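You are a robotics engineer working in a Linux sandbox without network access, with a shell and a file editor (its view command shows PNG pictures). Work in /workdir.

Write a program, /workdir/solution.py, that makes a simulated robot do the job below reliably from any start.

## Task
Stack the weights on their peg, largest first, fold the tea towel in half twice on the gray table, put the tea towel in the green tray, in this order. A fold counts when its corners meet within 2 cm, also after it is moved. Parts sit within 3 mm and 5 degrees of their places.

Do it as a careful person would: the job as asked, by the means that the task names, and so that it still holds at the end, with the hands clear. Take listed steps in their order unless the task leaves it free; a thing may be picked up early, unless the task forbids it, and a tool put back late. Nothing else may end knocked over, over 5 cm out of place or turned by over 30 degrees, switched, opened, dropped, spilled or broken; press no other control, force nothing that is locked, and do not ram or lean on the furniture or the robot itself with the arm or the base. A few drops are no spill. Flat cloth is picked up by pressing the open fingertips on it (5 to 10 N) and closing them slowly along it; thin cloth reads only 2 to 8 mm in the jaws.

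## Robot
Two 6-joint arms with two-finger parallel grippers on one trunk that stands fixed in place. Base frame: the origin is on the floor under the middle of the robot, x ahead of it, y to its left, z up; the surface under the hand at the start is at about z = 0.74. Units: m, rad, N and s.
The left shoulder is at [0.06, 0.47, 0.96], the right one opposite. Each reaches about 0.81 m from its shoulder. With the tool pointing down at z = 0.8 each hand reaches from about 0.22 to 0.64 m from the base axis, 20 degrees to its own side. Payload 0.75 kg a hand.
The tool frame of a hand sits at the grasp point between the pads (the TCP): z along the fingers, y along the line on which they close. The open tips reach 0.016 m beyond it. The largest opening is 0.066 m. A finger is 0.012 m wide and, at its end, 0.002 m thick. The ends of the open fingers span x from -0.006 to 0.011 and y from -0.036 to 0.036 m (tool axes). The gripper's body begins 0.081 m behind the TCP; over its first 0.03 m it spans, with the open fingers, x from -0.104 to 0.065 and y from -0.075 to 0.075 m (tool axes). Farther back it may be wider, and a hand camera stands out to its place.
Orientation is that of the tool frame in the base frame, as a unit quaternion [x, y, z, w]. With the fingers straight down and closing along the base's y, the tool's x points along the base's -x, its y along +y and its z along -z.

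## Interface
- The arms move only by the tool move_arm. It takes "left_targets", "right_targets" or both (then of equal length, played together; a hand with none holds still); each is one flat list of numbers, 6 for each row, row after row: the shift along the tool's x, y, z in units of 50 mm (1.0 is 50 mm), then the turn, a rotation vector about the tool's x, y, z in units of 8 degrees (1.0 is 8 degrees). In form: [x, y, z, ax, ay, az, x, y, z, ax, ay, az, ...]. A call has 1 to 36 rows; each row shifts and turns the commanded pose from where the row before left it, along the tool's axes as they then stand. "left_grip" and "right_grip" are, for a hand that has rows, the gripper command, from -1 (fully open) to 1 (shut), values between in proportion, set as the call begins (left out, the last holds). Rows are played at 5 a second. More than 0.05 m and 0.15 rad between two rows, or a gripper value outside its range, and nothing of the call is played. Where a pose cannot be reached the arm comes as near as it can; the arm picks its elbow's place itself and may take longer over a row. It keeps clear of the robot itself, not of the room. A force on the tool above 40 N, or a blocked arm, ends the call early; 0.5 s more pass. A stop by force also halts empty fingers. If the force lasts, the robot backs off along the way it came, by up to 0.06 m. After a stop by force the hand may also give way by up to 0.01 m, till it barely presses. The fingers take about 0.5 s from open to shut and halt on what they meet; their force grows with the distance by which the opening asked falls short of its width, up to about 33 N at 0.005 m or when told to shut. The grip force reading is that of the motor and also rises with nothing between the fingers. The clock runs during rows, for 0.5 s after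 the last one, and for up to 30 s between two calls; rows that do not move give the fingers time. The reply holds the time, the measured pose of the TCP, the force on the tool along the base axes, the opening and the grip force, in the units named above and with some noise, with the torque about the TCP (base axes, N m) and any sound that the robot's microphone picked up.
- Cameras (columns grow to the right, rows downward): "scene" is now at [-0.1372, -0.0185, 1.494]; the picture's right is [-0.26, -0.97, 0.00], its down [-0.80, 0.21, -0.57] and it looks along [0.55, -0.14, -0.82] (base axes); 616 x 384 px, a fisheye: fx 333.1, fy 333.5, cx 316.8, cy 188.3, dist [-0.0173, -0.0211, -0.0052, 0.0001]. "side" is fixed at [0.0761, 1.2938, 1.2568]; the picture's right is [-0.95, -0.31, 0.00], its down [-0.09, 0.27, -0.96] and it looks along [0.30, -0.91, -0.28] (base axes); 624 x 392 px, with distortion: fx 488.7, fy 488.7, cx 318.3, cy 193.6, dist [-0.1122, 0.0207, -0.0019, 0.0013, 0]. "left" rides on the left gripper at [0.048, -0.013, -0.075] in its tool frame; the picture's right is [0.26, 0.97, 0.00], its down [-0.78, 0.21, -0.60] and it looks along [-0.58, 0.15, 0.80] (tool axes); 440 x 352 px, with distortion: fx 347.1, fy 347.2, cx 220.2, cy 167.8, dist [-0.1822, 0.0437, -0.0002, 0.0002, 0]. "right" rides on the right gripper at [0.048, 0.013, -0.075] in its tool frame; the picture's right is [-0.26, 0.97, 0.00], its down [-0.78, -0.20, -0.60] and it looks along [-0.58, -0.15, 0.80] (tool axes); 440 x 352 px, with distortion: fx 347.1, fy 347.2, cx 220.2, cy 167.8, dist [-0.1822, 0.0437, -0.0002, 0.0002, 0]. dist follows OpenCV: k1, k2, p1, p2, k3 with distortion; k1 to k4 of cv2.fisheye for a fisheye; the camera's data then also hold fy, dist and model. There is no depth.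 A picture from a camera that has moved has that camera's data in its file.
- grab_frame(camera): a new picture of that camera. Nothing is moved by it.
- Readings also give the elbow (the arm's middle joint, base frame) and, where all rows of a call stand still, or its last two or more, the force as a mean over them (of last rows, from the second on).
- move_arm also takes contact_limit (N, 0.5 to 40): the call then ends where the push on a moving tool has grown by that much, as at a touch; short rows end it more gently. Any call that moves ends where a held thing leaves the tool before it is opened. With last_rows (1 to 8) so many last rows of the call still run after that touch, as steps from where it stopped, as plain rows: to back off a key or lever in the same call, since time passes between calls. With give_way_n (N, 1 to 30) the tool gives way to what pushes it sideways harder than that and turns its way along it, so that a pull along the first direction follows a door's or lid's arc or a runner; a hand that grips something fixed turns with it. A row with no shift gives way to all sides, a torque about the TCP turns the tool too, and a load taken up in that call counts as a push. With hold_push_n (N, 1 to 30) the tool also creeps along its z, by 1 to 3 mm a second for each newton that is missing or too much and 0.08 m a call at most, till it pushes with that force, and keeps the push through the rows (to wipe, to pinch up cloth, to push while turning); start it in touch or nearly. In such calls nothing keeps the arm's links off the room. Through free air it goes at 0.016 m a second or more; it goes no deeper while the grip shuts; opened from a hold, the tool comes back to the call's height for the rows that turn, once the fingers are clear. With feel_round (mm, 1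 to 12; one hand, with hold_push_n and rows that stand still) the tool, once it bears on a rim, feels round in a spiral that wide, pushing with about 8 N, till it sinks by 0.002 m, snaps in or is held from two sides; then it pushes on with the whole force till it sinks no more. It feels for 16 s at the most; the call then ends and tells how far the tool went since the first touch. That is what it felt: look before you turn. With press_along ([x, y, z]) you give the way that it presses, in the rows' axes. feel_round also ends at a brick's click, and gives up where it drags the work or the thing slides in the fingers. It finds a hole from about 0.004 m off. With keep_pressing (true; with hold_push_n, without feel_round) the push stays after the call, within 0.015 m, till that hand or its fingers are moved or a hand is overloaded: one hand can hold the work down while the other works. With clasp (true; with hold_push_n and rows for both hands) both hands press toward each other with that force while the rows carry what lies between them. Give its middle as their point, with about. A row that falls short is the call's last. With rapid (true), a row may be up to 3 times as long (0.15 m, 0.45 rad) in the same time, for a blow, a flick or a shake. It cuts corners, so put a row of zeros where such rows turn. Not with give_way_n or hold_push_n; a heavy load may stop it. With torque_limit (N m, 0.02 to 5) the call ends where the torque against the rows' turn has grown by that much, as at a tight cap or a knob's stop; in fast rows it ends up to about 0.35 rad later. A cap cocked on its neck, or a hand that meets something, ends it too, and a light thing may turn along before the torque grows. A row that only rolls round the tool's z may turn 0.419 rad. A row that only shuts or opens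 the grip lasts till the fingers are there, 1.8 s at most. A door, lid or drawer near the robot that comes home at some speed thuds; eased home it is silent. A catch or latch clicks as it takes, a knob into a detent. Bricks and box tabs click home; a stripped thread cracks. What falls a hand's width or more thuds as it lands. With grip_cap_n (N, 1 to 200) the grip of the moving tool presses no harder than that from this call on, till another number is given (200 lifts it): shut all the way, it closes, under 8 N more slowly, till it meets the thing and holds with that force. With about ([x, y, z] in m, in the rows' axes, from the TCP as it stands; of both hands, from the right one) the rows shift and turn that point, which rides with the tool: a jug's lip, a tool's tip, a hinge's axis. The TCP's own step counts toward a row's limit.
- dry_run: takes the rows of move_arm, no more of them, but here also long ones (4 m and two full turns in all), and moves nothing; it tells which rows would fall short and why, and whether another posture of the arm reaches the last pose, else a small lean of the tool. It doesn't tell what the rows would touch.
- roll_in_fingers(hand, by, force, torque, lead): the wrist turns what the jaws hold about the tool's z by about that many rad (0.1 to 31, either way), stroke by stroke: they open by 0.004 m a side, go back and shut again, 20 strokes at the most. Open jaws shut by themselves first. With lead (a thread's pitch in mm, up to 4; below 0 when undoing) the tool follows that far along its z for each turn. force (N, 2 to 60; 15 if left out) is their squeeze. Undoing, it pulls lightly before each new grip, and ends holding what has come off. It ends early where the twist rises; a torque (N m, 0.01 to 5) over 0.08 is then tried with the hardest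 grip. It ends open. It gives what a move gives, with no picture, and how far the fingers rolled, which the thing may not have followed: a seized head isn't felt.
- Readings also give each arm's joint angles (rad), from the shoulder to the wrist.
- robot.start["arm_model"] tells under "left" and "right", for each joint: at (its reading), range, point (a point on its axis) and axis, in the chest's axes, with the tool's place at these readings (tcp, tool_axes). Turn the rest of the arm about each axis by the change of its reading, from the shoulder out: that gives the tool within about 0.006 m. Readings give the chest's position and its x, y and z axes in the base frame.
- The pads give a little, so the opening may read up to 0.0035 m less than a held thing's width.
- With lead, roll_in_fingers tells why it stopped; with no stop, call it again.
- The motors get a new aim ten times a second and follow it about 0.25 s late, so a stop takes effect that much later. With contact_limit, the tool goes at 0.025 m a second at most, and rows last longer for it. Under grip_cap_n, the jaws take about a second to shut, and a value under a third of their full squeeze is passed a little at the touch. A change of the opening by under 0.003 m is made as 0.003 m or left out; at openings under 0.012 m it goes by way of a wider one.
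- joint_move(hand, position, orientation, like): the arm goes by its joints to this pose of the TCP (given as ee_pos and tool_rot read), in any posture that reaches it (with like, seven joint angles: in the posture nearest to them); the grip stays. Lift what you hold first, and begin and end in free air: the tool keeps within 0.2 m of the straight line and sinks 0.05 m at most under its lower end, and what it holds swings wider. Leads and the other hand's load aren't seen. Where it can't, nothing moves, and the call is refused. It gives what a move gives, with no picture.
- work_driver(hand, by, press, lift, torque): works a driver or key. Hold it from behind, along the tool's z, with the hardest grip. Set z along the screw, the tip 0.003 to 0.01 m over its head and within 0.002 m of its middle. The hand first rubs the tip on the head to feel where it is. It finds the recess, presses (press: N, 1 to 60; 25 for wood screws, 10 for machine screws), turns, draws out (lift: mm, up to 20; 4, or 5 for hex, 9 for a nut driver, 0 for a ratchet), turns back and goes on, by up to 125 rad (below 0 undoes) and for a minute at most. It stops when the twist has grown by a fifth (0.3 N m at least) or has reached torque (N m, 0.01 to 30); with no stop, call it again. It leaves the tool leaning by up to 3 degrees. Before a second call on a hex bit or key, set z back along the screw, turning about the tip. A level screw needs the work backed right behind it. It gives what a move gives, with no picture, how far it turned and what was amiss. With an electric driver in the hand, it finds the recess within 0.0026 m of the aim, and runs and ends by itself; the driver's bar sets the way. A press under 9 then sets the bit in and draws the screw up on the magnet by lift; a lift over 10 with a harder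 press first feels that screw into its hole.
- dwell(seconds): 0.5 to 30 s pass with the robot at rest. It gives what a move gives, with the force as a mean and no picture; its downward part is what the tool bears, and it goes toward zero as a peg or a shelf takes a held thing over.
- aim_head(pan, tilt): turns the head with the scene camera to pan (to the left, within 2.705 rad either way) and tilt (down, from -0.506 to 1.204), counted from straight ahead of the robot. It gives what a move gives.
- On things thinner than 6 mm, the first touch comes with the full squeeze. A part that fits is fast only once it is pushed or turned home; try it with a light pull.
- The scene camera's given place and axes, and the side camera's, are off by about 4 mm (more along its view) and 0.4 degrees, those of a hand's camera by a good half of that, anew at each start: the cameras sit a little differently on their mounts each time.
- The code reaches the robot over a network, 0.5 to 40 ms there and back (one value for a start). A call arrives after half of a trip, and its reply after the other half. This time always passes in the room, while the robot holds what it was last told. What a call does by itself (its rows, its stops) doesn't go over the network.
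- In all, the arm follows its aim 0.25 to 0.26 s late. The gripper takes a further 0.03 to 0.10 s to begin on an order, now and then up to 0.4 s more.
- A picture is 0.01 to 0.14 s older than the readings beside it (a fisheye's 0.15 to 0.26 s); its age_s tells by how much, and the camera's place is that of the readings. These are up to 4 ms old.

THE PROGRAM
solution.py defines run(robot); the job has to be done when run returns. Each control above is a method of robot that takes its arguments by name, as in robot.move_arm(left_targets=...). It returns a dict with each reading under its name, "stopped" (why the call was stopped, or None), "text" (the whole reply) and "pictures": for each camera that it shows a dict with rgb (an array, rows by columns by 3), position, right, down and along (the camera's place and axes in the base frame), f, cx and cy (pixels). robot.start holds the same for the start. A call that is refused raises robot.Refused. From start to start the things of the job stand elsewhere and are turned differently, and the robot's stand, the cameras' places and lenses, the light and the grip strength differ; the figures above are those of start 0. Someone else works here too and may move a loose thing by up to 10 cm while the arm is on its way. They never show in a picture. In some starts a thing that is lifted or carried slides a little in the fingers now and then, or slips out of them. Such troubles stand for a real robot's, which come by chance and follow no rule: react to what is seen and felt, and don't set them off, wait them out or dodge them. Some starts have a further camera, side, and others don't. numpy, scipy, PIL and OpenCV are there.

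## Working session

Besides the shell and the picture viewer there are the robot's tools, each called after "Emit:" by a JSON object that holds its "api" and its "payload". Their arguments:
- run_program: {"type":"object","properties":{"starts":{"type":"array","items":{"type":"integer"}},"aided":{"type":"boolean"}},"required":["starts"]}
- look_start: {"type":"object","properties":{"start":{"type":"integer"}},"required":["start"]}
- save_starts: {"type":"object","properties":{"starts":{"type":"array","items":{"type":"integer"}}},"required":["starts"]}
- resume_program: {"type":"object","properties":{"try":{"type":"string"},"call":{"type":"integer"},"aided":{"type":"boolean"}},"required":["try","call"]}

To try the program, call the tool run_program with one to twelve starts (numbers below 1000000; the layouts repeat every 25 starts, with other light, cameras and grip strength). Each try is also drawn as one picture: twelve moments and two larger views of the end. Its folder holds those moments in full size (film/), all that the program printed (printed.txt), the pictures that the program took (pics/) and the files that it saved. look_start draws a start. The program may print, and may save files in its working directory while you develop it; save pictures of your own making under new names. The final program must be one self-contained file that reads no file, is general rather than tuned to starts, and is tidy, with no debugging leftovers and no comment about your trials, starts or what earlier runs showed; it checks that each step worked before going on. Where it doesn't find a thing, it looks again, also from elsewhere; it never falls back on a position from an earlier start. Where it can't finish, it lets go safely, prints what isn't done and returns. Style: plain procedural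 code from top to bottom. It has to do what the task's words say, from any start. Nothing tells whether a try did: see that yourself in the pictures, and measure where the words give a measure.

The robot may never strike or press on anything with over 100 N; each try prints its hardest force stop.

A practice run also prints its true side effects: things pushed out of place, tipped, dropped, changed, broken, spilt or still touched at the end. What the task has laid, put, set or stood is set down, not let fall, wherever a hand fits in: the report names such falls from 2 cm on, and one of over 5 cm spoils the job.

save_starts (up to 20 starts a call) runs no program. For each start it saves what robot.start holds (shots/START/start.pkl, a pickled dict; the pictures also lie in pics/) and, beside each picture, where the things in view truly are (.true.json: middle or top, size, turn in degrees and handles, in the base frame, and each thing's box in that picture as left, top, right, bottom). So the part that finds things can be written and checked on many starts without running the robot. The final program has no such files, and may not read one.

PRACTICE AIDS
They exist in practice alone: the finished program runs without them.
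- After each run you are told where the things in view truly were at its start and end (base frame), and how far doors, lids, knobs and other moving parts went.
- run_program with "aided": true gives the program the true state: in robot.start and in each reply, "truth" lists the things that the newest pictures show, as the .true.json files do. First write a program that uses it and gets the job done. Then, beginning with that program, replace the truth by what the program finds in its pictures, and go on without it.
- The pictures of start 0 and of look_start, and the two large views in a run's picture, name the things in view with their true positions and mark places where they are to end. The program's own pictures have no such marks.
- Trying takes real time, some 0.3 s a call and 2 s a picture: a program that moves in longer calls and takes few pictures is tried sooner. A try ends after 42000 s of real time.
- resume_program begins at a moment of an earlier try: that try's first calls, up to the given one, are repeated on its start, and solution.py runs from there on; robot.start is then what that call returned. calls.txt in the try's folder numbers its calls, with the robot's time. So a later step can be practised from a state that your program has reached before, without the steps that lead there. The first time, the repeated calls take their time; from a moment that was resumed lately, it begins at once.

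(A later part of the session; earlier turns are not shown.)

View /workdir/view/a.png

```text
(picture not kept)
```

```bash
cd /workdir && md5sum solution.py final_046.py && wc -l src/* && cat src/60_towel*
```

```text
c3327a2c4204878dc76ec236c5c669a0  solution.py
c3327a2c4204878dc76ec236c5c669a0  final_046.py
   53 src/10_head.py
  213 src/20_geom.py
  154 src/30_motion.py
  126 src/35_scene.py
   27 src/36_stripes.py
  215 src/40_calib.py
  137 src/45_solids.py
  337 src/50_weights.py
  383 src/60_towel.py
   27 src/70_main.py
 1672 total
# ---------------------------------------------------------------- holding cloth

def holds_cloth(arm):
    return 0.0008 < arm["width"] < 0.012


def press_down(robot, arms, push):
    """Lower the fingertips till each hand pushes with about that force."""
    stiffness = np.array([43, 265, 227, 78, 37, 10.0])
    for attempt in range(5):
        plans = []
        for arm in arms:
            lack = push - (arm["force"][2] if attempt else 2.0)
            if abs(lack) > 2.5:
                aim = inverse(arm, arm["aim"], arm["q"])
                step = forward(arm, arm["q"])[1][:3].T @ (-min(lack, 12) * UP) / stiffness
                plans.append((arm, [forward(arm, aim + part * step)[0] for part in (0.35, 0.7, 1.0)]))
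        if not plans:
            break
        demand(play(robot, plans))


def feel_down(robot, arm):
    """Lower the hand in small steps till it touches something."""
    limit = max(arm["force"][2], 2.0) + 6.0
    for _ in range(8):
        demand(play(robot, [(arm, [shifted(arm["aim"], -depth * UP) for depth in (0.002, 0.004)])]))
        if arm["force"][2] > limit:
            break


def close_slowly(robot, arms, widths):
    """Close the jaws step by step. Returns whether nothing slipped on the way."""
    aims, smooth = [(arm, [arm["aim"]]) for arm in arms], True
    for width in widths:
        if play(robot, aims, [width] * len(arms), grip_cap_n=30):
            play(robot, aims, [width] * len(arms))
            smooth = False
    return smooth


def drag_cloth(robot, arm, point, shift, yaw):
    """Press the open fingertips on the cloth and slide it over the table."""
    pose = leaned_out(arm, on_table(point), attitude(yaw), np.cross(UP, heading(yaw)), 0.02)
    go(robot, arm, shifted(pose, 0.17 * UP), shifted(pose, 0.04 * UP), width=0.05)
    go(robot, arm, shifted(pose, 0.008 * UP), speed=0.06)
    press_down(robot, [arm], 9)
    play(robot, [(arm, [shifted(arm["aim"], part * shift) for part in np.linspace(0.1, 1, 10)])])
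    go(robot, arm, shifted(arm["pose"], 0.04 * UP), speed=0.06)
    park(robot, [arm])


def rolled(out, roll, lean=0.0):
    """Tool axes that close along `out`, with the hand tipped over that way by `roll` and the fingers leaning ahead."""
    return turn(roll * np.cross(UP, out)) @ attitude(bearing(np.cross(UP, out)), lean)


# ---------------------------------------------------------------- folding the towel

def flat_towel_crossings(picture):
    """The crossings of the stripes as [left, right] of [near, far], or None."""
    towel = find_flat_towel(picture)
    if towel is None:
        return None
    along = towel["axes"][0] * np.sign(towel["axes"][0][1])
    across = np.cross(along, UP)
    found = [find_crossing(picture, towel["middle"] + side * (TOWEL_LENGTH / 2 - STRIPE_INSET) * along
                           + far * (TOWEL_WIDTH / 2 - STRIPE_INSET) * across, along, across)
             for side in (1, -1) for far in (-1, 1)]
    hidden = [k for k, place in enumerate(found) if place is None]
    if len(hidden) > 1:
        return None
    for k in hidden:
        found[k] = found[k ^ 1] + found[k ^ 2] - found[k ^ 3]
    return np.reshape(found, (2, 2, 3))


def pinch_middle_line(robot, arms, head, stack):
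    """Pinch the flat towel at both ends of its long middle line. Returns the picture taken beforehand."""
    for push, opening in ((13, 0.041), (14, 0.043), (15, 0.044), (16, 0.045), (17, 0.046), (18, 0.047)):
        park(robot, arms)
        picture = scene_picture(robot, head)
        crossings = flat_towel_crossings(picture)
        if crossings is None:
            look_aside(robot, picture)
            continue
        along = unit(crossings[0].mean(0) - crossings[1].mean(0))
        across = np.cross(along, UP)
        rucks = CROSSING_SPAN - (crossings[:, 1] - crossings[:, 0]) @ across
        print('rucks', mm(rucks))  #D
        if rucks.max() > 0.011:
            k = rucks.argmax()
            drag_cloth(robot, arms[k], crossings[k, 0], -(rucks[k] + 0.012) * across, bearing(across))
            continue
        grasps = []
        for arm, ends, side, inset, lean in zip(arms, crossings, (1, -1), (PINCH_INSET - 0.003, PINCH_INSET), (0.2, 0.5)):
            point = on_table(ends.mean(0) + 0.002 * across + side * (STRIPE_INSET - inset) * along)
            poses = [leaned_out(arm, point, attitude(bearing(-side * along), lean - less), across, 0.02)
                     for less in np.arange(0, 0.55, 0.1)]
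            grasps.append((arm, max(poses, key=lambda pose: min(hand_gap(pose, opening, stack), 0.01))))
            print('gaps', mm([hand_gap(pose, opening, stack) for pose in poses]))  #D
        report(robot, arms, 'flat', [carry(pose, FINGERTIPS) for _, pose in grasps])  #D
        demand(travel(robot, [(arm, [shifted(pose, 0.17 * UP), shifted(pose, 0.06 * UP)]) for arm, pose in grasps],
                      widths=[opening] * 2))
        check = scene_picture(robot, head)
        if all(find_crossing(check, place, along, across, 0.005) is None for place in crossings[:, 0]):
            continue
        demand(travel(robot, [(arm, [shifted(pose, 0.006 * UP)]) for arm, pose in grasps], speed=0.08))
        press_down(robot, arms, push)
        smooth = close_slowly(robot, arms, [*np.linspace(opening, 0.014, 4)[1:], 0.0])
        report(robot, arms, 'pinch')  #D
        if smooth and all(holds_cloth(arm) for arm in arms):
            return picture
        set_jaws(robot, arms, opening)
    raise Trouble("could not pinch the flat towel")


def fold_lengthwise(robot, arms, corner):
    """Lift the towel by its middle line and lay it down doubled, with its open right corners at the given place."""
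    left, right = (fingertips(arm) for arm in arms)
    square = turn(np.cross(unit(left - right), LEFT)[2] * UP)
    starts = [corner - 0.04 * AHEAD + (PINCH_INSET + span) * LEFT for span in (np.linalg.norm(left - right), 0.0)]
    holds = [(arm, on_table(fingertips(arm)), start, square @ arm["pose"][:3, :3]) for arm, start in zip(arms, starts)]
    demand(travel(robot, [(arm, [leaned_out(arm, here + lift, axes, AHEAD) for lift in ([0, 0, 0.12], [-0.02, 0, 0.2])])
                          for arm, here, _, axes in holds], speed=0.1))
    demand(travel(robot, [(arm, [leaned_out(arm, start + [-0.015, 0, 0.2], axes)]) for arm, _, start, axes in holds],
                  speed=0.12, rest=2))
    report(robot, arms, 'hang', [fingertips(arm) for arm in arms])  #D
    slope = [[-0.015, 0, 0.157], [0.01, 0, 0.14], [0.058, 0, 0.13], [0.16, 0, 0.027], [0.178, 0, 0.013]]
    demand(travel(robot, [(arm, [leaned_out(arm, start + step, axes, AHEAD) for step in slope])
                          for arm, _, start, axes in holds], speed=0.1))
    report(robot, arms, 'fold1')  #D
    if not all(holds_cloth(arm) for arm in arms):
        raise Trouble("the towel slipped from the fingers during the first fold")


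def take_right_end(robot, arms, corner):
    """Stand the strip's right end on edge; the left hand holds it up while the right slides down to clamp both layers."""
    left, right = arms
    hinge = unit(corner - on_table(fingertips(left)))
    upward, inward, _ = turn(hinge * 1.5).T
    normal = np.cross(inward, upward)
    foot = corner + 0.006 * UP
    lying, standing = right["pose"], frame(foot, pointing(0.81 * inward - 0.58 * upward, -normal))
    go(robot, right, *[tips_at(foot + turn(hinge * 1.5 * part) @ [0.145, PINCH_INSET, 0], between(lying, standing, part)[:3, :3])
                       for part in (0.25, 0.5, 0.75, 1.0)], speed=0.1)
    set_jaws(robot, [left], OPENING, rows=1)
    clamp = tips_at(foot + 0.045 * inward + 0.133 * upward, pointing(-0.64 * inward - 0.76 * upward, normal))
    back = -clamp[:3, 2]
    go(robot, left, shifted(left["pose"], 0.12 * UP), shifted(clamp, 0.07 * back + 0.03 * UP),
       shifted(clamp, 0.05 * back), speed=0.15)
    go(robot, left, shifted(clamp, -0.003 * inward), speed=0.08)
    close_slowly(robot, [left], [0.02, 0.0])
    if not holds_cloth(left):
        raise Trouble("the left hand missed the towel's crease")
    level = frame(foot, pointing(np.cos(END_LEAN) * inward + np.sin(END_LEAN) * upward, -normal))

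    def astride(depth, height, part=1.0):
        return tips_at(foot + depth * inward + height * upward + 0.004 * normal, between(standing, level, part)[:3, :3])

    for depth, least in ((0.034, 0.0019), (0.047, 0.0019), (0.057, 0.0018), (0.047, 0.0017)):
        set_jaws(robot, [right], 0.055, rows=1)
        report(robot, arms, 'r-open')  #D
        go(robot, right, astride(depth - 0.003, 0.122, 0.6), astride(depth, 0.102), speed=0.07)
        set_jaws(robot, [right], 0.018, rows=1)
        report(robot, arms, 'r-mid')  #D
        go(robot, right, astride(END_DEPTH, END_HOLD), speed=0.05)
        report(robot, arms, 'r-in')  #D
        close_slowly(robot, [right], [0.0, 0.0])
        report(robot, arms, 'r-shut')  #D
        if holds_cloth(right) and right["width"] > least:
            break
        set_jaws(robot, [right], OPENING, rows=1)
        go(robot, right, astride(-0.03, END_HOLD), astride(-0.03, 0.16, 0.5), astride(PINCH_INSET, 0.16, 0.5), speed=0.1)
    else:
        raise Trouble("the right hand missed the towel's end")
    set_jaws(robot, [left], OPENING, rows=1)
    go(robot, left, shifted(left["pose"], 0.05 * back + 0.03 * UP),
       frame([corner[0] + 0.08, 0.2, TABLE_Z + 0.16], attitude(-np.pi / 2, 0.4)))


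def fold_across(robot, arms, head, target):
    """Draw the strip by its right end till the left corners lie at the target, then lay that end onto them."""
    (left, right), out = arms, -LEFT

    def hold(point, roll=0.0):
        return leaned_out(right, point, rolled(out, roll, END_LEAN))

    def crossing_near(point, height, radius):
        place = find_crossing(scene_picture(robot, head), on_table(point, height), out, np.cross(UP, out), radius)
        if place is None:
            place = find_crossing(hand_picture(robot, left), on_table(point, height), out, np.cross(UP, out), radius)
        return place

    def lay(*steps, speed=0.1):
        go(robot, right, *[hold(on_table(lower + offset + way * out, height)) for way, height in steps], speed=speed)

    top = on_table(target + END_HOLD * AHEAD + 0.28 * out, 0.24)
    go(robot, right, hold(on_table(fingertips(right) + 0.04 * LEFT + 0.05 * AHEAD, 0.14), 0.9), hold(top, 0.2), speed=0.1)
    for _ in range(4):
        lower = crossing_near(target + 0.04 * AHEAD + 0.02 * out, 0.003, 0.07)
        if lower is None or not holds_cloth(right):
            raise Trouble("lost the towel while drawing it into place")
        lack = (target + 0.034 * out - lower) @ out
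        report(robot, arms, 'up')  #D
        if lack < 0.006:
            break
        top = top + lack * out
        go(robot, right, hold(top, 0.2), speed=0.1)
    print('old out', mm(unit(on_table(top) - on_table(lower + (END_HOLD - STRIPE_INSET) * AHEAD))))  #D
    out = stripe_way(scene_picture(robot, head), lower, out)
    across = np.cross(UP, out)
    offset = 0.0295 * across + 0.003 * out
    lay((0.2, 0.205), (0.14, 0.15))
    usual = fingertips(right) - 0.0275 * across - 0.017 * UP
    held = find_crossing(hand_picture(robot, left), usual, UP, across, 0.02)
    print('out', mm(out), 'held', held is not None and mm(held - usual))  #D
    if held is not None:
        offset += ((usual - held) @ across) * (0.5 * across + 0.6 * out) - 0.9 * (usual - held)[2] * out
    lay((0.19, 0.195), (0.13, 0.15), (0.07, 0.09))
    hand_picture(robot, arms[0])  #D
    report(robot, arms, 'half')  #D
    moved = crossing_near(lower, 0.003, 0.02)
    lower = lower if moved is None else moved
    lay((0.017, 0.035), (0.0, 0.012), speed=0.06)
    settle(robot, [(right, hold(on_table(lower + offset, 0.012)))], within=0.002, tries=2)
    hand_picture(robot, arms[0])  #D
    report(robot, arms, 'down', [fingertips(right) - lower - offset])  #D
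    set_jaws(robot, [right], OPENING, rows=1)
    lay((0.0, 0.07), (0.1, 0.15))
    report(robot, arms, 'fold2')  #D
    upper = crossing_near(lower, 0.007, 0.035)
    if upper is None or np.linalg.norm((upper - lower)[:2]) > 0.02:
        raise Trouble("the towel's corners do not meet")
    return upper, out


def fold_towel(robot, arms, head, stand):
    """Fold the towel twice, clear of the tray and the stack. Returns where its stripes cross and the way to its last crease."""
    picture = pinch_middle_line(robot, arms, head, stack_points(stand, len(WEIGHTS)))
    tray, edge = find_tray(picture), find_table_edge(picture)
    rim = box_points(tray, TRAY_HALF, TRAY_HEIGHT) if tray else np.zeros((0, 3))
    for near in np.arange(0.31, 0.235, -0.01):
        bound = rim[rim[:, 0] < near + 0.18, 1].max(initial=-1.0)
        if bound < -0.34 or near < edge + 0.025:
            break
    end = max(-0.21, bound + 0.01, -0.17 - max(0.0, near - 0.26))
    if stand[0, 3] < near + 0.26:
        end = min(end, stand[1, 3] - 0.07 - TOWEL_LENGTH)
    corner = on_table([max(near, 0.265), end])
    wrist = near + END_HOLD - arms[1]["wrist"] * np.sin(END_LEAN) - arms[1]["shoulder"][0]
    limit = arms[1]["shoulder"][1] + np.sqrt((REACH - 0.008) ** 2 - wrist ** 2) + END_DEPTH
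    print('plan', edge, near, bound, end, limit)  #D
    fold_lengthwise(robot, arms, corner)
    take_right_end(robot, arms, corner)
    return fold_across(robot, arms, head, on_table([near, np.clip(bound + 0.36, limit - 0.03, limit)]))


# ---------------------------------------------------------------- into the tray

def take_crease(robot, arm, crease, out, roll):
    """Slide the lower finger under the crease of the folded towel and close the jaws on all layers."""
    axes = rolled(out, roll)
    side = np.array([0, -np.sign(axes[2, 1]) / 2, 0])

    def lower_tip_at(depth, height, width=OPENING):
        return frame(on_table(crease - depth * out, height) - axes @ (FINGERTIPS + width * side), axes)

    zigzag = (0.004, 0.01), (0.013, -0.01), (0.021, 0.01), (0.028, -0.01), (0.03, 0.01), (0.03, 0.0)
    go(robot, arm, lower_tip_at(-0.014, 0.1), width=OPENING)
    go(robot, arm, lower_tip_at(-0.014, 0.012), speed=0.1)
    feel_down(robot, arm)
    height = carry(arm["pose"], FINGERTIPS + OPENING * side)[2] - TABLE_Z + 0.003
    go(robot, arm, lower_tip_at(-0.014, height), speed=0.05, free=False)
    settle(robot, [(arm, lower_tip_at(-0.014, height))])
    report(robot, [arm], 't-ready', [crease, height * UP])  #D
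    for _ in range(3):
        strokes = [shifted(lower_tip_at(depth, height), sway * np.cross(UP, out)) for depth, sway in zigzag]
        if not try_go(robot, arm, *strokes, speed=0.025, free=False, contact_limit=12):
            break
        height += 0.002
        go(robot, arm, shifted(arm["pose"], 0.004 * UP), speed=0.05, free=False)
    report(robot, [arm], 't-in')  #D
    for width, depth, lift in ((0.04, 0.032, 0.012), (0.018, 0.035, 0.022), (0.0, 0.037, 0.03)):
        pose = lower_tip_at(depth, height + lift, width)
        for _ in range(2):
            if not try_go(robot, arm, pose, width=width, speed=0.05, rest=0, free=False, grip_cap_n=30):
                break
    set_jaws(robot, [arm], 0.0, rows=1)
    report(robot, [arm], 't-shut')  #D
    return holds_cloth(arm)


def trailing(path, way):
    """The direction that a towel, drawn along this path like a trailer, has at each of its points."""
    ways = []
    for start, end in zip(path, path[1:]):
        for _ in range(20):
            way = unit(0.14 * way + (end - start) / 20)
        ways.append(way)
    return ways


def path_into(tray, here, way):
    """Waypoints and the hand's directions by which the towel is drawn over the tray's short side and ends up along the tray."""
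    middle, axis = tray["middle"], tray["axis"]
    across, choices = np.cross(UP, axis), []
    for before in (0.135, 0.1, 0.07):
        for swerve in np.arange(-0.06, 0.061, 0.01):
            path = [here, middle - before * axis + swerve * across, middle + 0.02 * axis + 0.6 * swerve * across,
                    middle + CREASE_PLACE * axis]
            ways = trailing(path, way)
            path[-1] = path[-1] + CREASE_PLACE * (ways[-1] @ across + CREASE_STEER / 2) * across
            cost = max(0.15, abs(ways[-1] @ across)) + abs(swerve) - 0.5 * before + max(0.0, 0.35 - unit(path[1] - here) @ way)
            choices.append((cost, path[1:], [ways[0], *(turn(CREASE_STEER * UP) @ way for way in ways[1:])]))
    return min(choices, key=lambda choice: choice[0])[1:]


def grasp_folded(robot, arms, head, crossing, out):
    """Take the folded towel by its last crease, having drawn it away from the tray if the hand has no room. Returns the tray."""
    for attempt in range(6):
        park(robot, arms)
        picture = scene_picture(robot, head)
        tray, found = find_tray(picture), find_crossing(picture, crossing, out, np.cross(UP, out), 0.12)
        if tray is None or found is None:
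            look_aside(robot, picture)
            continue
        crossing, out = found, stripe_way(picture, found, out)
        across = np.cross(UP, out)
        crease = on_table(crossing + 0.036 * across + 0.178 * out)
        rim = box_points(tray, TRAY_HALF, TRAY_HEIGHT) - crease
        room = (rim @ out)[np.abs(rim @ across) < 0.045].min(initial=1.0)
        print('room', room, mm(out))  #D
        if room < 0.12 and attempt < 3:
            drag_cloth(robot, arms[0], crossing + 0.025 * across, (room - 0.165) * out, bearing(out))
            crossing = crossing + 0.7 * (room - 0.165) * out
            report(robot, arms, 'nudged')  #D
        elif take_crease(robot, arms[1], crease, out, np.interp(room, [0.075, 0.15], [0.65, 1.0])):
            return find_tray(scene_picture(robot, head), tray) or tray
    raise Trouble("could not grasp the folded towel")


def lies_in_tray(picture, tray):
    """Whether the tray's middle is covered and its rim is bare."""
    tray = find_tray(picture, tray) or tray
    points = box_points(tray, TRAY_HALF - 0.004, TRAY_HEIGHT - 0.004)
    green = sample(greenness(balanced(picture["rgb"])), project(picture, points[None]))[0] > 0.15
    depth = depth_in(tray, TRAY_HALF, points)
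    print('in tray', green[depth < 0.009].mean(), green[depth > 0.05].mean())  #D
    return green[depth < 0.009].mean() > 0.8 and green[depth > 0.05].mean() < 0.3


def put_in_tray(robot, arms, head, crossing, out):
    """Draw the folded towel by its crease over the tray's rim, low and briskly so that its layers keep together."""
    right, tray = arms[1], grasp_folded(robot, arms, head, crossing, out)

    def hold(point, height, way, roll):
        for give in np.arange(0, CREASE_TILT + roll, 0.03):
            axes = turn(min(give, CREASE_TILT) * way) @ rolled(way, min(roll, roll + CREASE_TILT - give))
            if overreach(right, tips_at(on_table(point, height), axes)) < -0.01:
                break
        return leaned_out(right, on_table(point, height), axes)

    here, out = on_table(fingertips(right)), -heading(bearing(right["pose"][:3, 2]))
    (gate, inside, end), ways = path_into(tray, here, out)
    way = ways[2]
    go(robot, right, hold(here + 0.03 * unit(gate - here), 0.06, out, 0.7), hold(gate, 0.065, ways[0], 0.7),
       hold(inside, 0.06, ways[1], 0.7), hold(end - 0.003 * way, 0.05, way, 0.65), speed=0.16)
    report(robot, [right], 't-end', [gate, inside, end, *ways])  #D
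    seen = find_tray(scene_picture(robot, head), tray) or tray
    if np.linalg.norm(seen["middle"] - tray["middle"]) > 0.025:
        lifted, tray, way = hold(end - 0.15 * way, 0.26, way, 0.2), seen, seen["axis"]
        end = tray["middle"] + CREASE_PLACE * way
        slope = (0.2, 0.26), (0.19, 0.21), (0.0, 0.06)
        go(robot, right, lifted, *[hold(end - back * way, height, way, 0.2) for back, height in slope], speed=0.1)
    go(robot, right, hold(end, 0.03, way, 0.3), hold(end, 0.017, way, 0.2), speed=0.08)
    report(robot, [right], 't-down')  #D
    set_jaws(robot, [right], 0.03, rows=1)
    go(robot, right, hold(end + 0.005 * way, 0.035, way, 0.2), hold(end + 0.01 * way, 0.1, way, 0.2), speed=0.08)
    park(robot, arms)
    report(robot, [right], 'tray')  #D
    if not lies_in_tray(scene_picture(robot, head), tray):
        raise Trouble("the towel does not lie within the tray")
```

```bash
cd /workdir && cat src/70_main* && ls && ls dev exp && cat dev/up.py
```

```text
# ---------------------------------------------------------------- the job

def let_go(robot, arms):
    """Set down whatever the hands hold and take them away."""
    for arm in arms:
        if arm["squeeze"] > 3 and arm["width"] > 0.0008:
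            ease_down(robot, arm, shifted(arm["pose"], on_table(fingertips(arm), 0.01) - fingertips(arm)))
            set_jaws(robot, [arm], min(OPENING, arm["width"] + 0.02))
    park(robot, arms)


def run(robot):
    arms = [make_arm(robot, hand) for hand in ("left", "right")]
    undone = ["stacking the weights", "folding the tea towel", "putting the tea towel in the tray"]
    try:
        head = calibrate(robot, arms)
        note('cal', arms=arms, head=head)  #D
        stand = stack_weights(robot, arms[0], head)
        note('stand', stand=stand)  #D
        undone.pop(0)
        crossing, out = fold_towel(robot, arms, head, stand)
        undone.pop(0)
        put_in_tray(robot, arms, head, crossing, out)
        print("The weights are stacked and the folded tea towel lies in the tray.")
    except (Trouble, robot.Refused, ValueError, cv2.error) as trouble:
        print(f"Not done: {', '.join(undone)} ({trouble}).")
        let_go(robot, arms)
bak
dev
exp
final_046.py
pics
runs
shots
solution.py
src
src_033
src_037
src_045
start0
view
dev:
build.py
cal007.pkl
cfit.py
cross007.pkl
csum.py
ed.py
fake.py
geo.py
hooks.py
kn.py
layouts.py
lib.py
mkknown.py
mkresume.py
mont.py
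pv.py
rep.py
res.sh
rv.py
show.py
t_board.py
t_body.py
t_cal.py
t_col.py
t_cr.py
t_e.py
t_f1.py
t_fit.py
t_fit2.py
t_fit3.py
t_fk2.py
t_ho.py
t_k.py
t_lay.py
t_moved.py
t_p.py
t_towel.py
t_tray.py
t_tray2.py
t_w.py
t_w2.py
t_x.py
t_y.py
tags.py
tg.py
truepose.py
up.py
wsum.py
zoom.py

exp:
cal1.py
cal2.py
cloth1.py
cloth10.py
cloth11.py
cloth12.py
cloth13.py
cloth14.py
cloth15.py
cloth2.py
cloth3.py
cloth4.py
cloth5.py
cloth6.py
cloth7.py
cloth8.py
cloth9.py
com2.py
com3.py
com4.py
com5.py
common.py
f1.py
h1.py
h2.py
h3.py
hyst.py
known.py
known2.py
res.py
t1.py
w1.py
w2.py
w3.py
w4.py
# up.py RUN_startS n1,n2,.. x y : top views (reported pose) of an unaided run's scene pictures
from kn import *
import json
def upic(r,n,cam='scene'):
    f=f'/workdir/runs/{r}/pics/{int(n):03d}_{cam}'; p=json.load(open(f+'.json')); p['rgb']=cv2.cvtColor(cv2.imread(f+'.png'),cv2.COLOR_BGR2RGB); p['pose']=reported_pose(p); return p
if __name__=='__main__':
    c=np.array([*map(float,sys.argv[3:5]),.75]); ims=[]; t=None; lib.print=lambda *a:0
    for n in sys.argv[2].split(','):
        p=upic(sys.argv[1],n); g=c+np.arange(.27,-.27,-.0015)[None,:,None]*LEFT+np.arange(.22,-.22,-.0015)[:,None,None]*AHEAD
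        im=sample(bgr(p),project(p,g)); ims.append(im); t=find_tray(p,t); print(n,t and mm(t['middle']),np.degrees(bearing(t['axis'])).round())
    mont(ims,3,'/workdir/view/a.png',1,sys.argv[2].split(','))
```

```bash
cd /workdir && ls runs | tail -15; ls runs/046_start126 runs/046_start126/pics | tail -120; cat runs/046_start126/printed.txt; tail -80 runs/046_start126/calls.txt | cut -c1-150
```

```text
045_start117
045_start121
045_start123
046_start126
046_start128
046_start129
046_start131
046_start132
046_start136
046_start137
046_start141
046_start143
046_start144
046_start145
046_start147
083_left.json
083_left.png
086_left.json
086_left.png
096_left.json
096_left.png
100_left.json
100_left.png
110_left.json
110_left.png
115_left.json
115_left.png
118_left.json
118_left.png
120_left.json
120_left.png
122_left.json
122_left.png
125_left.json
125_left.png
127_left.json
127_left.png
129_left.json
129_left.png
140_left.json
140_left.png
143_left.json
143_left.png
152_left.json
152_left.png
158_left.json
158_left.png
160_left.json
160_left.png
162_left.json
162_left.png
165_left.json
165_left.png
167_left.json
167_left.png
169_left.json
169_left.png
172_left.json
172_left.png
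180_left.json
180_left.png
184_left.json
184_left.png
190_left.json
190_left.png
196_left.json
196_left.png
198_left.json
198_left.png
200_left.json
200_left.png
202_left.json
202_left.png
205_left.json
205_left.png
207_left.json
207_left.png
209_left.json
209_left.png
215_left.json
215_left.png
218_left.json
218_left.png
227_left.json
227_left.png
232_left.json
232_left.png
234_left.json
234_left.png
236_left.json
236_left.png
239_left.json
239_left.png
241_left.json
241_left.png
243_left.json
243_left.png
245_left.json
245_left.png
253_left.json
253_left.png
256_left.json
256_left.png
264_left.json
264_left.png
270_left.json
270_left.png
272_left.json
272_left.png
274_left.json
274_left.png
276_left.json
276_left.png
278_scene.json
278_scene.png
280_scene.json
280_scene.png
307_scene.json
307_scene.png
308_scene.json
308_scene.png
310_left.json
310_left.png
312_scene.json
312_scene.png
316_scene.json
316_scene.png
318_scene.json
318_scene.png
333_scene.json
333_scene.png
335_scene.json
335_scene.png
340_scene.json
340_scene.png
The weights are stacked and the folded tea towel lies in the tray.
223 308.7 s move_arm
224 309.7 s move_arm
225 310.6 s move_arm
226 311.6 s move_arm
227 312.5 s move_arm
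228 315.2 s move_arm
229 316.6 s move_arm
230 316.6 s grab_frame
231 317.6 s move_arm
232 319.2 s move_arm
233 320.3 s move_arm
234 322.2 s move_arm
235 322.3 s grab_frame
236 324.9 s move_arm
237 324.9 s grab_frame
238 327.1 s move_arm
239 327.1 s grab_frame
240 330.5 s move_arm
241 330.6 s grab_frame
242 334.2 s move_arm
243 334.3 s grab_frame
244 339.0 s move_arm
245 339.1 s grab_frame
246 341.1 s move_arm
247 342.4 s move_arm
248 343.4 s move_arm
249 344.3 s move_arm
250 345.2 s move_arm
251 350.8 s move_arm
252 354.8 s move_arm
253 358.1 s move_arm
254 362.1 s move_arm
255 365.1 s move_arm
256 366.2 s move_arm
257 370.4 s move_arm
258 372.1 s move_arm
259 373.3 s move_arm
260 374.2 s move_arm
261 375.3 s move_arm
262 377.6 s move_arm
263 378.5 s move_arm
264 380.3 s move_arm
265 381.0 s move_arm
266 381.7 s move_arm
267 382.9 s move_arm
268 385.6 s move_arm
269 390.8 s move_arm
270 390.9 s grab_frame
271 391.0 s grab_frame
272 393.4 s move_arm
273 393.4 s grab_frame
274 396.8 s move_arm
275 396.8 s grab_frame
276 399.7 s move_arm
277 401.6 s move_arm
278 404.6 s move_arm
279 404.6 s grab_frame
280 408.5 s move_arm
281 408.5 s grab_frame
282 412.9 s move_arm
283 414.8 s move_arm
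284 415.8 s move_arm
285 416.7 s move_arm
286 417.6 s move_arm
287 418.6 s move_arm
288 419.7 s move_arm
289 420.7 s move_arm
290 427.2 s move_arm
291 428.3 s move_arm
292 429.2 s move_arm
293 430.1 s move_arm
294 430.9 s move_arm
295 430.9 s grab_frame
296 436.4 s move_arm
297 436.5 s grab_frame
298 438.8 s move_arm
299 440.1 s move_arm
300 442.2 s move_arm
301 445.2 s move_arm
302 445.2 s grab_frame
```

```bash
cd /workdir && cat src/10_head.py src/30_motion.py src/36_stripes.py src/35_scene.py
```

```text
"""Stack the ring weights on their peg, fold the tea towel twice and lay it in the green tray.

The arms and cameras are first calibrated on the towel's stripes. The left hand then threads the weights, measuring each
weight and the peg with its camera. Both hands lift the towel by its middle line for the first fold; the right hand lays
one end onto the other for the second fold and draws the folded towel into the tray.

Poses are 4 x 4 matrices in the base frame unless said otherwise. Units are m, rad, N and s.
"""
import cv2
import numpy as np
from scipy.linalg import block_diag
from scipy.optimize import least_squares
from scipy.spatial.transform import Rotation

AHEAD, LEFT, UP = np.eye(3)
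TABLE_Z = 0.74

# The robot; points on the hand are in the tool frame.
JOINTS = [0, 1, 3, 4, 5, 6]
REACH = 0.585
OPENING = 0.066
FINGERTIPS = np.array([0.003, 0.0, 0.016])
FINGER_CORNER = np.array([0.009, 0.033, 0.016])
HAND_OUTLINE = np.array([[-0.104, 0.0, -0.1], [0.065, 0.0, -0.1], [0.0, -0.075, -0.1], [0.0, 0.075, -0.1]])
TRUNK_FRONT = 0.178
BEARING_FORCE = 14
HEAD_TILT = 0.88

# The weights, largest first, their stand and the board under it. Hues are (middle, spread) in degrees.
WEIGHTS = ["blue", "orange", "purple", "yellow", "red"]
RADIUS = dict(blue=0.029, orange=0.0255, purple=0.022, yellow=0.0185, red=0.015, stand=0.04)
HUE = dict(blue=(222, 15), orange=(24, 8), purple=(264, 17), yellow=(52, 9), red=(2, 12), stand=(26, 8))
THICKNESS, BORE = 0.014, 0.006
BASE_HEIGHT, PEG_TOP, PEG_RADIUS = 0.012, 0.092, 0.005
WEIGHT_HOLD = np.array([0.003, 0.0, 0.0113])
SAFE_HEIGHT = 0.14
BOARD_HALF = np.array([0.15, 0.095])
BOARD_HEIGHT = 0.009

# The towel, its double stripes, and how it is held for the first fold, for the second, and on its way into the tray.
TOWEL_LENGTH, TOWEL_WIDTH = 0.443, 0.316
STRIPE, STRIPE_INSET, CROSSING_SPAN = 0.0067, 0.043, 0.2365
PINCH_INSET = 0.016
END_HOLD, END_DEPTH, END_LEAN = 0.07, 0.023, -0.2
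CREASE_PLACE, CREASE_TILT, CREASE_STEER = 0.073, 0.33, -0.16

# The tray.
TRAY_HALF = np.array([0.135, 0.115])
TRAY_HEIGHT = 0.03


class Trouble(Exception):
    """A step of the job could not be done."""
# ---------------------------------------------------------------- motion

def play(robot, plans, widths=None, **options):
    """Play equally long lists of aims, given as (arm, aims). Returns why the motion was stopped, or None."""
    for first in range(0, len(plans[0][1]), 36):
        call = dict(options)
        for k, (arm, aims) in enumerate(plans):
            rows = []
            for aim in aims[first:first + 36]:
                step = np.linalg.inv(arm["aim"]) @ aim
                shift, twist = step[:3, 3], turn_vector(step[:3, :3])
                part = min(1.0, 0.049 / (np.linalg.norm(shift) + 1e-9), 0.145 / (np.linalg.norm(twist) + 1e-9))
                rows += [*(part * shift / 0.05), *(part * twist / np.radians(8))]
                arm["aim"] = arm["aim"] @ frame(part * shift, turn(part * twist))
            call[arm["hand"] + "_targets"] = [round(float(v), 6) for v in rows]
            if widths is not None:
                call[arm["hand"] + "_grip"] = float(np.clip(1 - 2 * widths[k] / OPENING, -1, 1))
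        reply = robot.move_arm(**call)
        stopped = reply["stopped"]
        for arm, _ in plans:
            take_reading(arm, reply)
            short = any(key.startswith(arm["hand"]) and "out of reach" in key for key in reply)
            if short and np.linalg.norm(arm["aim"][:3, 3] - arm["read"][:3, 3]) > 0.025:
                stopped = stopped or f"the {arm['hand']} hand cannot reach its goal"
            if short or reply["stopped"]:
                arm["aim"], arm["way"] = arm["read"], np.zeros(6)
        if stopped:
            return stopped
    return None


def joint_lag(q, way):
    """How far friction and gravity keep each joint from its aim, for joints that last turned this way."""
    out = np.sin(q[1] + 0.2) + np.sin(q[1] + q[2]) - 1.1
    return np.array([0.0025, 0.015 + 0.006 * out, 0.008, 0.003, 0.003, 0.003]) * way - [0, 0.003 + 0.02 * out, 0, 0, 0, 0]


def lead_aims(arm, poses):
    """Aims that take the true tool along these poses: each joint is led by as much as it lags."""
    q, aims = arm["q"], []
    for pose in poses:
        goal = inverse(arm, pose, q + joint_errors(q, arm["errors"])) - joint_errors(q, arm["errors"])
        arm["way"] = np.clip(arm["way"] + (goal - q) / 0.002, -1, 1)
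        aims.append(forward(arm, np.clip(goal + joint_lag(goal, arm["way"]) + arm["trim"], *arm["range"].T))[0])
        q = goal
    return aims


def learn_trim(arm):
    """After a move through free air, note the part of the lag that joint_lag does not explain."""
    lag = inverse(arm, arm["aim"], arm["q"]) - arm["q"]
    arm["trim"] += 0.7 * (np.clip(lag - joint_lag(arm["q"], arm["way"]), -0.06, 0.06) - arm["trim"])


def travel(robot, routes, speed=0.2, rest=1, widths=None, free=True, **options):
    """Move arms together through equally many waypoints, given as (arm, poses), easing in and out."""
    paths = [[arm["pose"]] + list(poses) for arm, poses in routes]
    legs = [max(max(np.linalg.norm(path[i + 1][:3, 3] - path[i][:3, 3]) / speed,
                    np.linalg.norm(turn_vector(path[i + 1][:3, :3] @ path[i][:3, :3].T)) / min(0.6, 6 * speed))
                for path in paths) for i in range(len(paths[0]) - 1)]
    marks = np.r_[0, np.cumsum(np.maximum(legs, 1e-6))]
    count = int(np.ceil(marks[-1] * 5)) + 1
    pace = np.minimum(1.0, 0.5 * np.minimum(np.arange(count) + 1, count - np.arange(count)))
    places = np.interp(np.cumsum(pace) / pace.sum() * marks[-1], marks, np.arange(len(marks)))
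    plans = []
    for (arm, _), path in zip(routes, paths):
        index = np.minimum(places.astype(int), len(legs) - 1)
        aims = lead_aims(arm, [drawn_in(arm, between(path[i], path[i + 1], at - i), -0.008) for i, at in zip(index, places)])
        plans.append((arm, aims + aims[-1:] * rest))
    stopped = play(robot, plans, widths, **options)
    if free and not stopped:
        for arm, _ in routes:
            learn_trim(arm)
    return stopped


def settle(robot, goals, within=0.001, tries=4):
    """Nudge hands, given as (arm, pose), till their readings show them at the pose or bearing on something."""
    for _ in range(tries):
        plans = []
        for arm, pose in goals:
            miss = pose[:3, 3] - arm["pose"][:3, 3]
            if np.linalg.norm(miss * [1, 1, 0.7]) < within or arm["force"][2] > BEARING_FORCE:
                continue
            levers, step = forward(arm, arm["q"])[1][:3], np.zeros(6)
            steer = max([0, 1, 4], [0, 1, 3], key=lambda joints: abs(np.linalg.det(levers[:, joints])))
            step[steer] = np.clip(np.linalg.lstsq(levers[:, steer], miss, rcond=0.06)[0], -0.04, 0.04)
            step *= np.abs(step) * np.linalg.norm(levers, axis=0) > 0.5 * within
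            way = np.where(step == 0, arm["way"], np.clip(arm["way"] + 1.5 * np.sign(step), -1, 1))
            step += joint_lag(arm["q"], way) - joint_lag(arm["q"], arm["way"])
            arm["way"] = way
            plans.append((arm, [forward(arm, inverse(arm, arm["aim"], arm["q"]) + step)[0]] * 2))
        if not plans:
            return None
        stopped = play(robot, plans)
        if stopped:
            return stopped
    return None


def try_go(robot, arm, *poses, width=None, **options):
    return travel(robot, [(arm, poses)], widths=None if width is None else [width], **options)


def ease_down(robot, arm, pose):
    """Lower the hand gently to a pose or onto what is in its way. Returns how far above the pose it has stayed."""
    for _ in range(3):
        height = arm["pose"][2, 3]
        if not try_go(robot, arm, pose, speed=0.025, free=False, contact_limit=16) or height - arm["pose"][2, 3] < 0.002:
            break
    return arm["pose"][2, 3] - pose[2, 3]


def demand(stopped):
    if stopped:
        raise Trouble(stopped)


def go(robot, arm, *poses, **options):
    demand(try_go(robot, arm, *poses, **options))


def set_jaws(robot, arms, width, rows=3, **options):
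    return play(robot, [(arm, [arm["aim"]] * rows) for arm in arms], [width] * len(arms), **options)


def hand_picture(robot, arm):
    picture = dict(robot.grab_frame(camera=arm["hand"])["pictures"][arm["hand"]])
    picture["q"] = inverse(arm, reported_pose(picture) @ np.linalg.inv(arm["given_mount"]), arm["q"])
    picture["tool"] = true_pose(arm, picture["q"])
    picture["pose"] = picture["tool"] @ camera_mount(arm, arm["errors"])
    picture["hand"], picture["width"] = arm["hand"], arm["width"]
    return picture


def scene_picture(robot, head):
    picture = dict(robot.grab_frame(camera="scene")["pictures"]["scene"])
    picture["pose"] = reported_pose(picture) @ head
    return picture


def look_aside(robot, picture):
    """Turn the head a little from where it was for this picture, to see the table anew."""
    pan = bearing(picture["along"])
    robot.aim_head(pan=float(pan - 0.2 if pan > -0.3 else 0.2), tilt=HEAD_TILT)


def park(robot, arms):
    """Lift the hands and take them out of the head camera's view of the table."""
    routes = []
    for arm in arms:
        lifted = shifted(arm["pose"], max(0.0, TABLE_Z + 0.17 - arm["pose"][2, 3]) * UP)
        routes.append((arm, [lifted, frame([0.27, 1.4 * arm["shoulder"][1], TABLE_Z + 0.27], attitude(0.0))]))
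    travel(robot, routes, widths=[OPENING] * len(arms))
def find_crossing(picture, near, along, across, radius=0.045):
    """The middle of the crossing of the double stripes that lies near a point, in the plane of two directions; or None."""
    steps = np.arange(-radius - 0.022, radius + 0.022, 0.001)
    grid = near + steps[:, None, None] * along + steps[None, :, None] * across
    green = np.clip((greenness(balanced(picture["rgb"])) - 0.04) / 0.27, 0, 1) * ~finger_mask(picture)
    green = sample(green.astype(np.float32), project(picture, grid))
    u, v = np.mgrid[-22:23, -22:23]
    score = np.linalg.norm(grid - near, axis=2) < radius
    for middle in (0, np.pi / 2):
        best = 0
        for angle in middle + np.linspace(-0.5, 0.5, 11):
            band = np.abs(u * np.cos(angle) + v * np.sin(angle)) * 0.001 / STRIPE
            stripes, window = np.exp(-2 * (band - 1) ** 2) + np.exp(-2 * (band + 1) ** 2), np.hypot(u, v) < 22.5
            kernel = window * (stripes - stripes[window].mean())
            best = np.maximum(best, cv2.filter2D(green, -1, kernel / kernel[kernel > 0].sum()))
        score = score * np.sqrt(best)
    peak = np.unravel_index(score.argmax(), score.shape)
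    print('crossing', score[peak].round(2), (grid[peak] * 1000).round(1), ((grid[peak] - near) * 1000).round(1))  #D
    return grid[peak] if score[peak] > 0.17 else None


def stripe_way(picture, crossing, way):
    """The level direction, near a given one, in which a double stripe runs from a crossing."""
    ways = np.array([turn(angle * UP) @ way for angle in np.arange(-0.4, 0.4, 0.005)])
    lines, aside = crossing + ways[:, None] * np.arange(0.03, 0.12, 0.002)[:, None], STRIPE * np.cross(UP, way)
    green = greenness(balanced(picture["rgb"]))
    return ways[sum(sample(green, project(picture, lines + side * aside)) for side in (1, -1)).sum(1).argmax()]
# ---------------------------------------------------------------- the table as the head camera sees it

def greenness(rgb):
    return (rgb[..., 1] - np.maximum(rgb[..., 0], 0.5 * (rgb[..., 0] + rgb[..., 2]))) / (rgb[..., 1] + 0.1)


def table_grid(low, high, cell, z=TABLE_Z + 0.002):
    x, y = np.meshgrid(np.arange(low[0], high[0], cell), np.arange(low[1], high[1], cell), indexing="ij")
    return np.stack([x, y, np.full_like(x, z)], -1)


def disc(size):
    return cv2.getStructuringElement(cv2.MORPH_ELLIPSE, (size, size))


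def opened(mask, size):
    return cv2.morphologyEx(mask.astype(np.uint8), cv2.MORPH_OPEN, disc(size)) > 0


def closed(mask, size):
    return cv2.morphologyEx(mask.astype(np.uint8), cv2.MORPH_CLOSE, disc(size)) > 0


def grown(mask, size):
    return cv2.dilate(mask.astype(np.uint8), disc(size)) > 0


def largest(mask):
    count, labels, stats, _ = cv2.connectedComponentsWithStats(mask.astype(np.uint8))
    return labels == (1 + np.argmax(stats[1:, 4]) if count > 1 else -1)


def rectangle(points):
    """Middle, unit axes and half lengths of the tightest rectangle; the long side comes first."""
    corners = cv2.boxPoints(cv2.minAreaRect((points[:, :2] * 1000).astype(np.float32))) / 1000
    corners = np.c_[corners, np.full(4, points[0, 2])]
    sides = sorted([corners[1] - corners[0], corners[2] - corners[1]], key=np.linalg.norm, reverse=True)
    return dict(middle=corners.mean(0), axes=unit(sides), half=np.linalg.norm(sides, axis=1) / 2)


def white_of(rgb):
    """The colour that the table and the towel have in a picture."""
    flat = cv2.blur(rgb.astype(np.float32), (5, 5))[::4, ::4].reshape(-1, 3)
    tint = np.ptp(flat, axis=1) / (flat.max(1) + 1)
    pale = flat[tint <= max(0.22, np.percentile(tint, 5))]
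    return np.maximum(np.median(pale[pale.min(1) >= 0.75 * np.percentile(pale.min(1), 97)], axis=0), 1)


def balanced(rgb):
    return rgb.astype(np.float32) / white_of(rgb)


def overview(picture, z=TABLE_Z + 0.002):
    grid = table_grid((0.12, -0.85), (1.0, 0.7), 0.002, z)
    return grid, sample(balanced(picture["rgb"]), project(picture, grid))


def best_box(grid, evidence, half, angles, border=0.0, allowed=True):
    """Middle and long axis of the rectangle that covers most of the evidence, and has least of it along its border; or None."""
    offsets = table_grid((-0.19, -0.19), (0.191, 0.191), 0.002, 0.0)
    best, found = 0.1, None
    for angle in np.radians(angles):
        axis = heading(angle)
        outside = np.maximum(np.abs(offsets @ axis) - half[0], np.abs(offsets @ np.cross(UP, axis)) - half[1])
        box = 2.0 * (outside < 0) - (outside < border)
        score = allowed * cv2.filter2D(evidence, -1, box / (outside < 0).sum(), borderType=cv2.BORDER_CONSTANT)
        if score.max() > best:
            best, found = score.max(), dict(middle=grid[score > score.max() - 0.003].mean(0), axis=axis)
    print('box', round(best, 2), found and (found['middle'].round(4), np.degrees(bearing(found['axis'])).round()))  #D
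    return found


def find_tray(picture, before=None):
    """The tray's footprint is green at the heights of its foot and its rim. If seen before, it may be partly covered."""
    grid, foot = overview(picture, TABLE_Z)
    rim = overview(picture, TABLE_Z + TRAY_HEIGHT)[1]
    green = opened(closed(greenness(foot) > 0.15, 3) & closed(greenness(rim) > 0.15, 3), 7).astype(np.float32)
    pale = np.any([(view.min(2) > 0.35) & (greenness(view) < 0.15) for view in (foot, rim)], axis=0)
    if before is None:
        return best_box(grid, green - pale, TRAY_HALF, np.arange(-180, 0, 3))
    angles = np.degrees(bearing(before["axis"])) + np.arange(-24, 25, 3)
    return best_box(grid, 5 * green - np.float32(0.3) * pale, TRAY_HALF, angles)


def find_board(picture, near):
    grid, view = overview(picture, TABLE_Z + BOARD_HEIGHT / 2)
    warmth = (view[..., 0] - view[..., 2]) / (view[..., 0] + 0.1)
    wood = (warmth > 0.15) & (view[..., 1] > 0.72 * view[..., 0]) & (view[..., 0] > 0.5)
    pale = (np.abs(warmth) < 0.15) & (view.min(2) > 0.4)
    return best_box(grid, wood.astype(np.float32) - pale, BOARD_HALF, np.arange(-30, 31, 2), 0.01,
                    np.linalg.norm(grid - near, axis=2) < 0.11)


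def box_points(box, half, height):
    """Points all over the top of the tray or the board."""
    steps = table_grid(-half, half + 0.001, 0.005).reshape(-1, 3)
    return on_table(box["middle"], height) + steps[:, :2] @ [box["axis"], np.cross(UP, box["axis"])]


def depth_in(box, half, points):
    """How far these points lie inside the outline of the tray or the board."""
    return (half - np.abs((points - box["middle"]) @ np.c_[box["axis"], np.cross(UP, box["axis"])])).min(1)


def find_table_edge(picture):
    """How far ahead the pale table top begins, straight in front of the robot."""
    grid, view = overview(picture, TABLE_Z)
    row = np.median(view[:, np.abs(grid[0, :, 1]) < 0.12], axis=1)
    pale = (row.min(1) > 0.4) & (np.ptp(row, axis=1) < 0.25 * row.max(1))
    return grid[np.argmax(np.convolve(pale, np.ones(12), "valid") == 12), 0, 0]


def find_stripes(picture):
    """Points on the towel's green stripes."""
    grid, view = overview(picture)
    green = greenness(view)
    solid = grown(opened(closed(green > 0.15, 3), 17), 13)
    pale = cv2.blur((view.min(2) > 0.6).astype(np.float32), (21, 21)) > 0.35
    stripes = (cv2.GaussianBlur(green, (0, 0), 1.5) > 0.07) & pale & ~solid
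    return grid[stripes & largest(grown(stripes, 21))]


def find_flat_towel(picture):
    stripes = find_stripes(picture)
    towel = rectangle(stripes) if len(stripes) > 500 else None
    return towel if towel and towel["half"][1] > 0.1 else None
```

```bash
cd /workdir/dev && python3 up.py 046_start126 312,316,318,333,335,340 .45 -.25
```

```text
312 [504,-341,740] -99.0
316 [499,-341,740] -96.0
318 [500,-340,740] -96.0
333 [500,-339,740] -96.0
335 [501,-338,740] -96.0
340 [500,-339,740] -96.0
```

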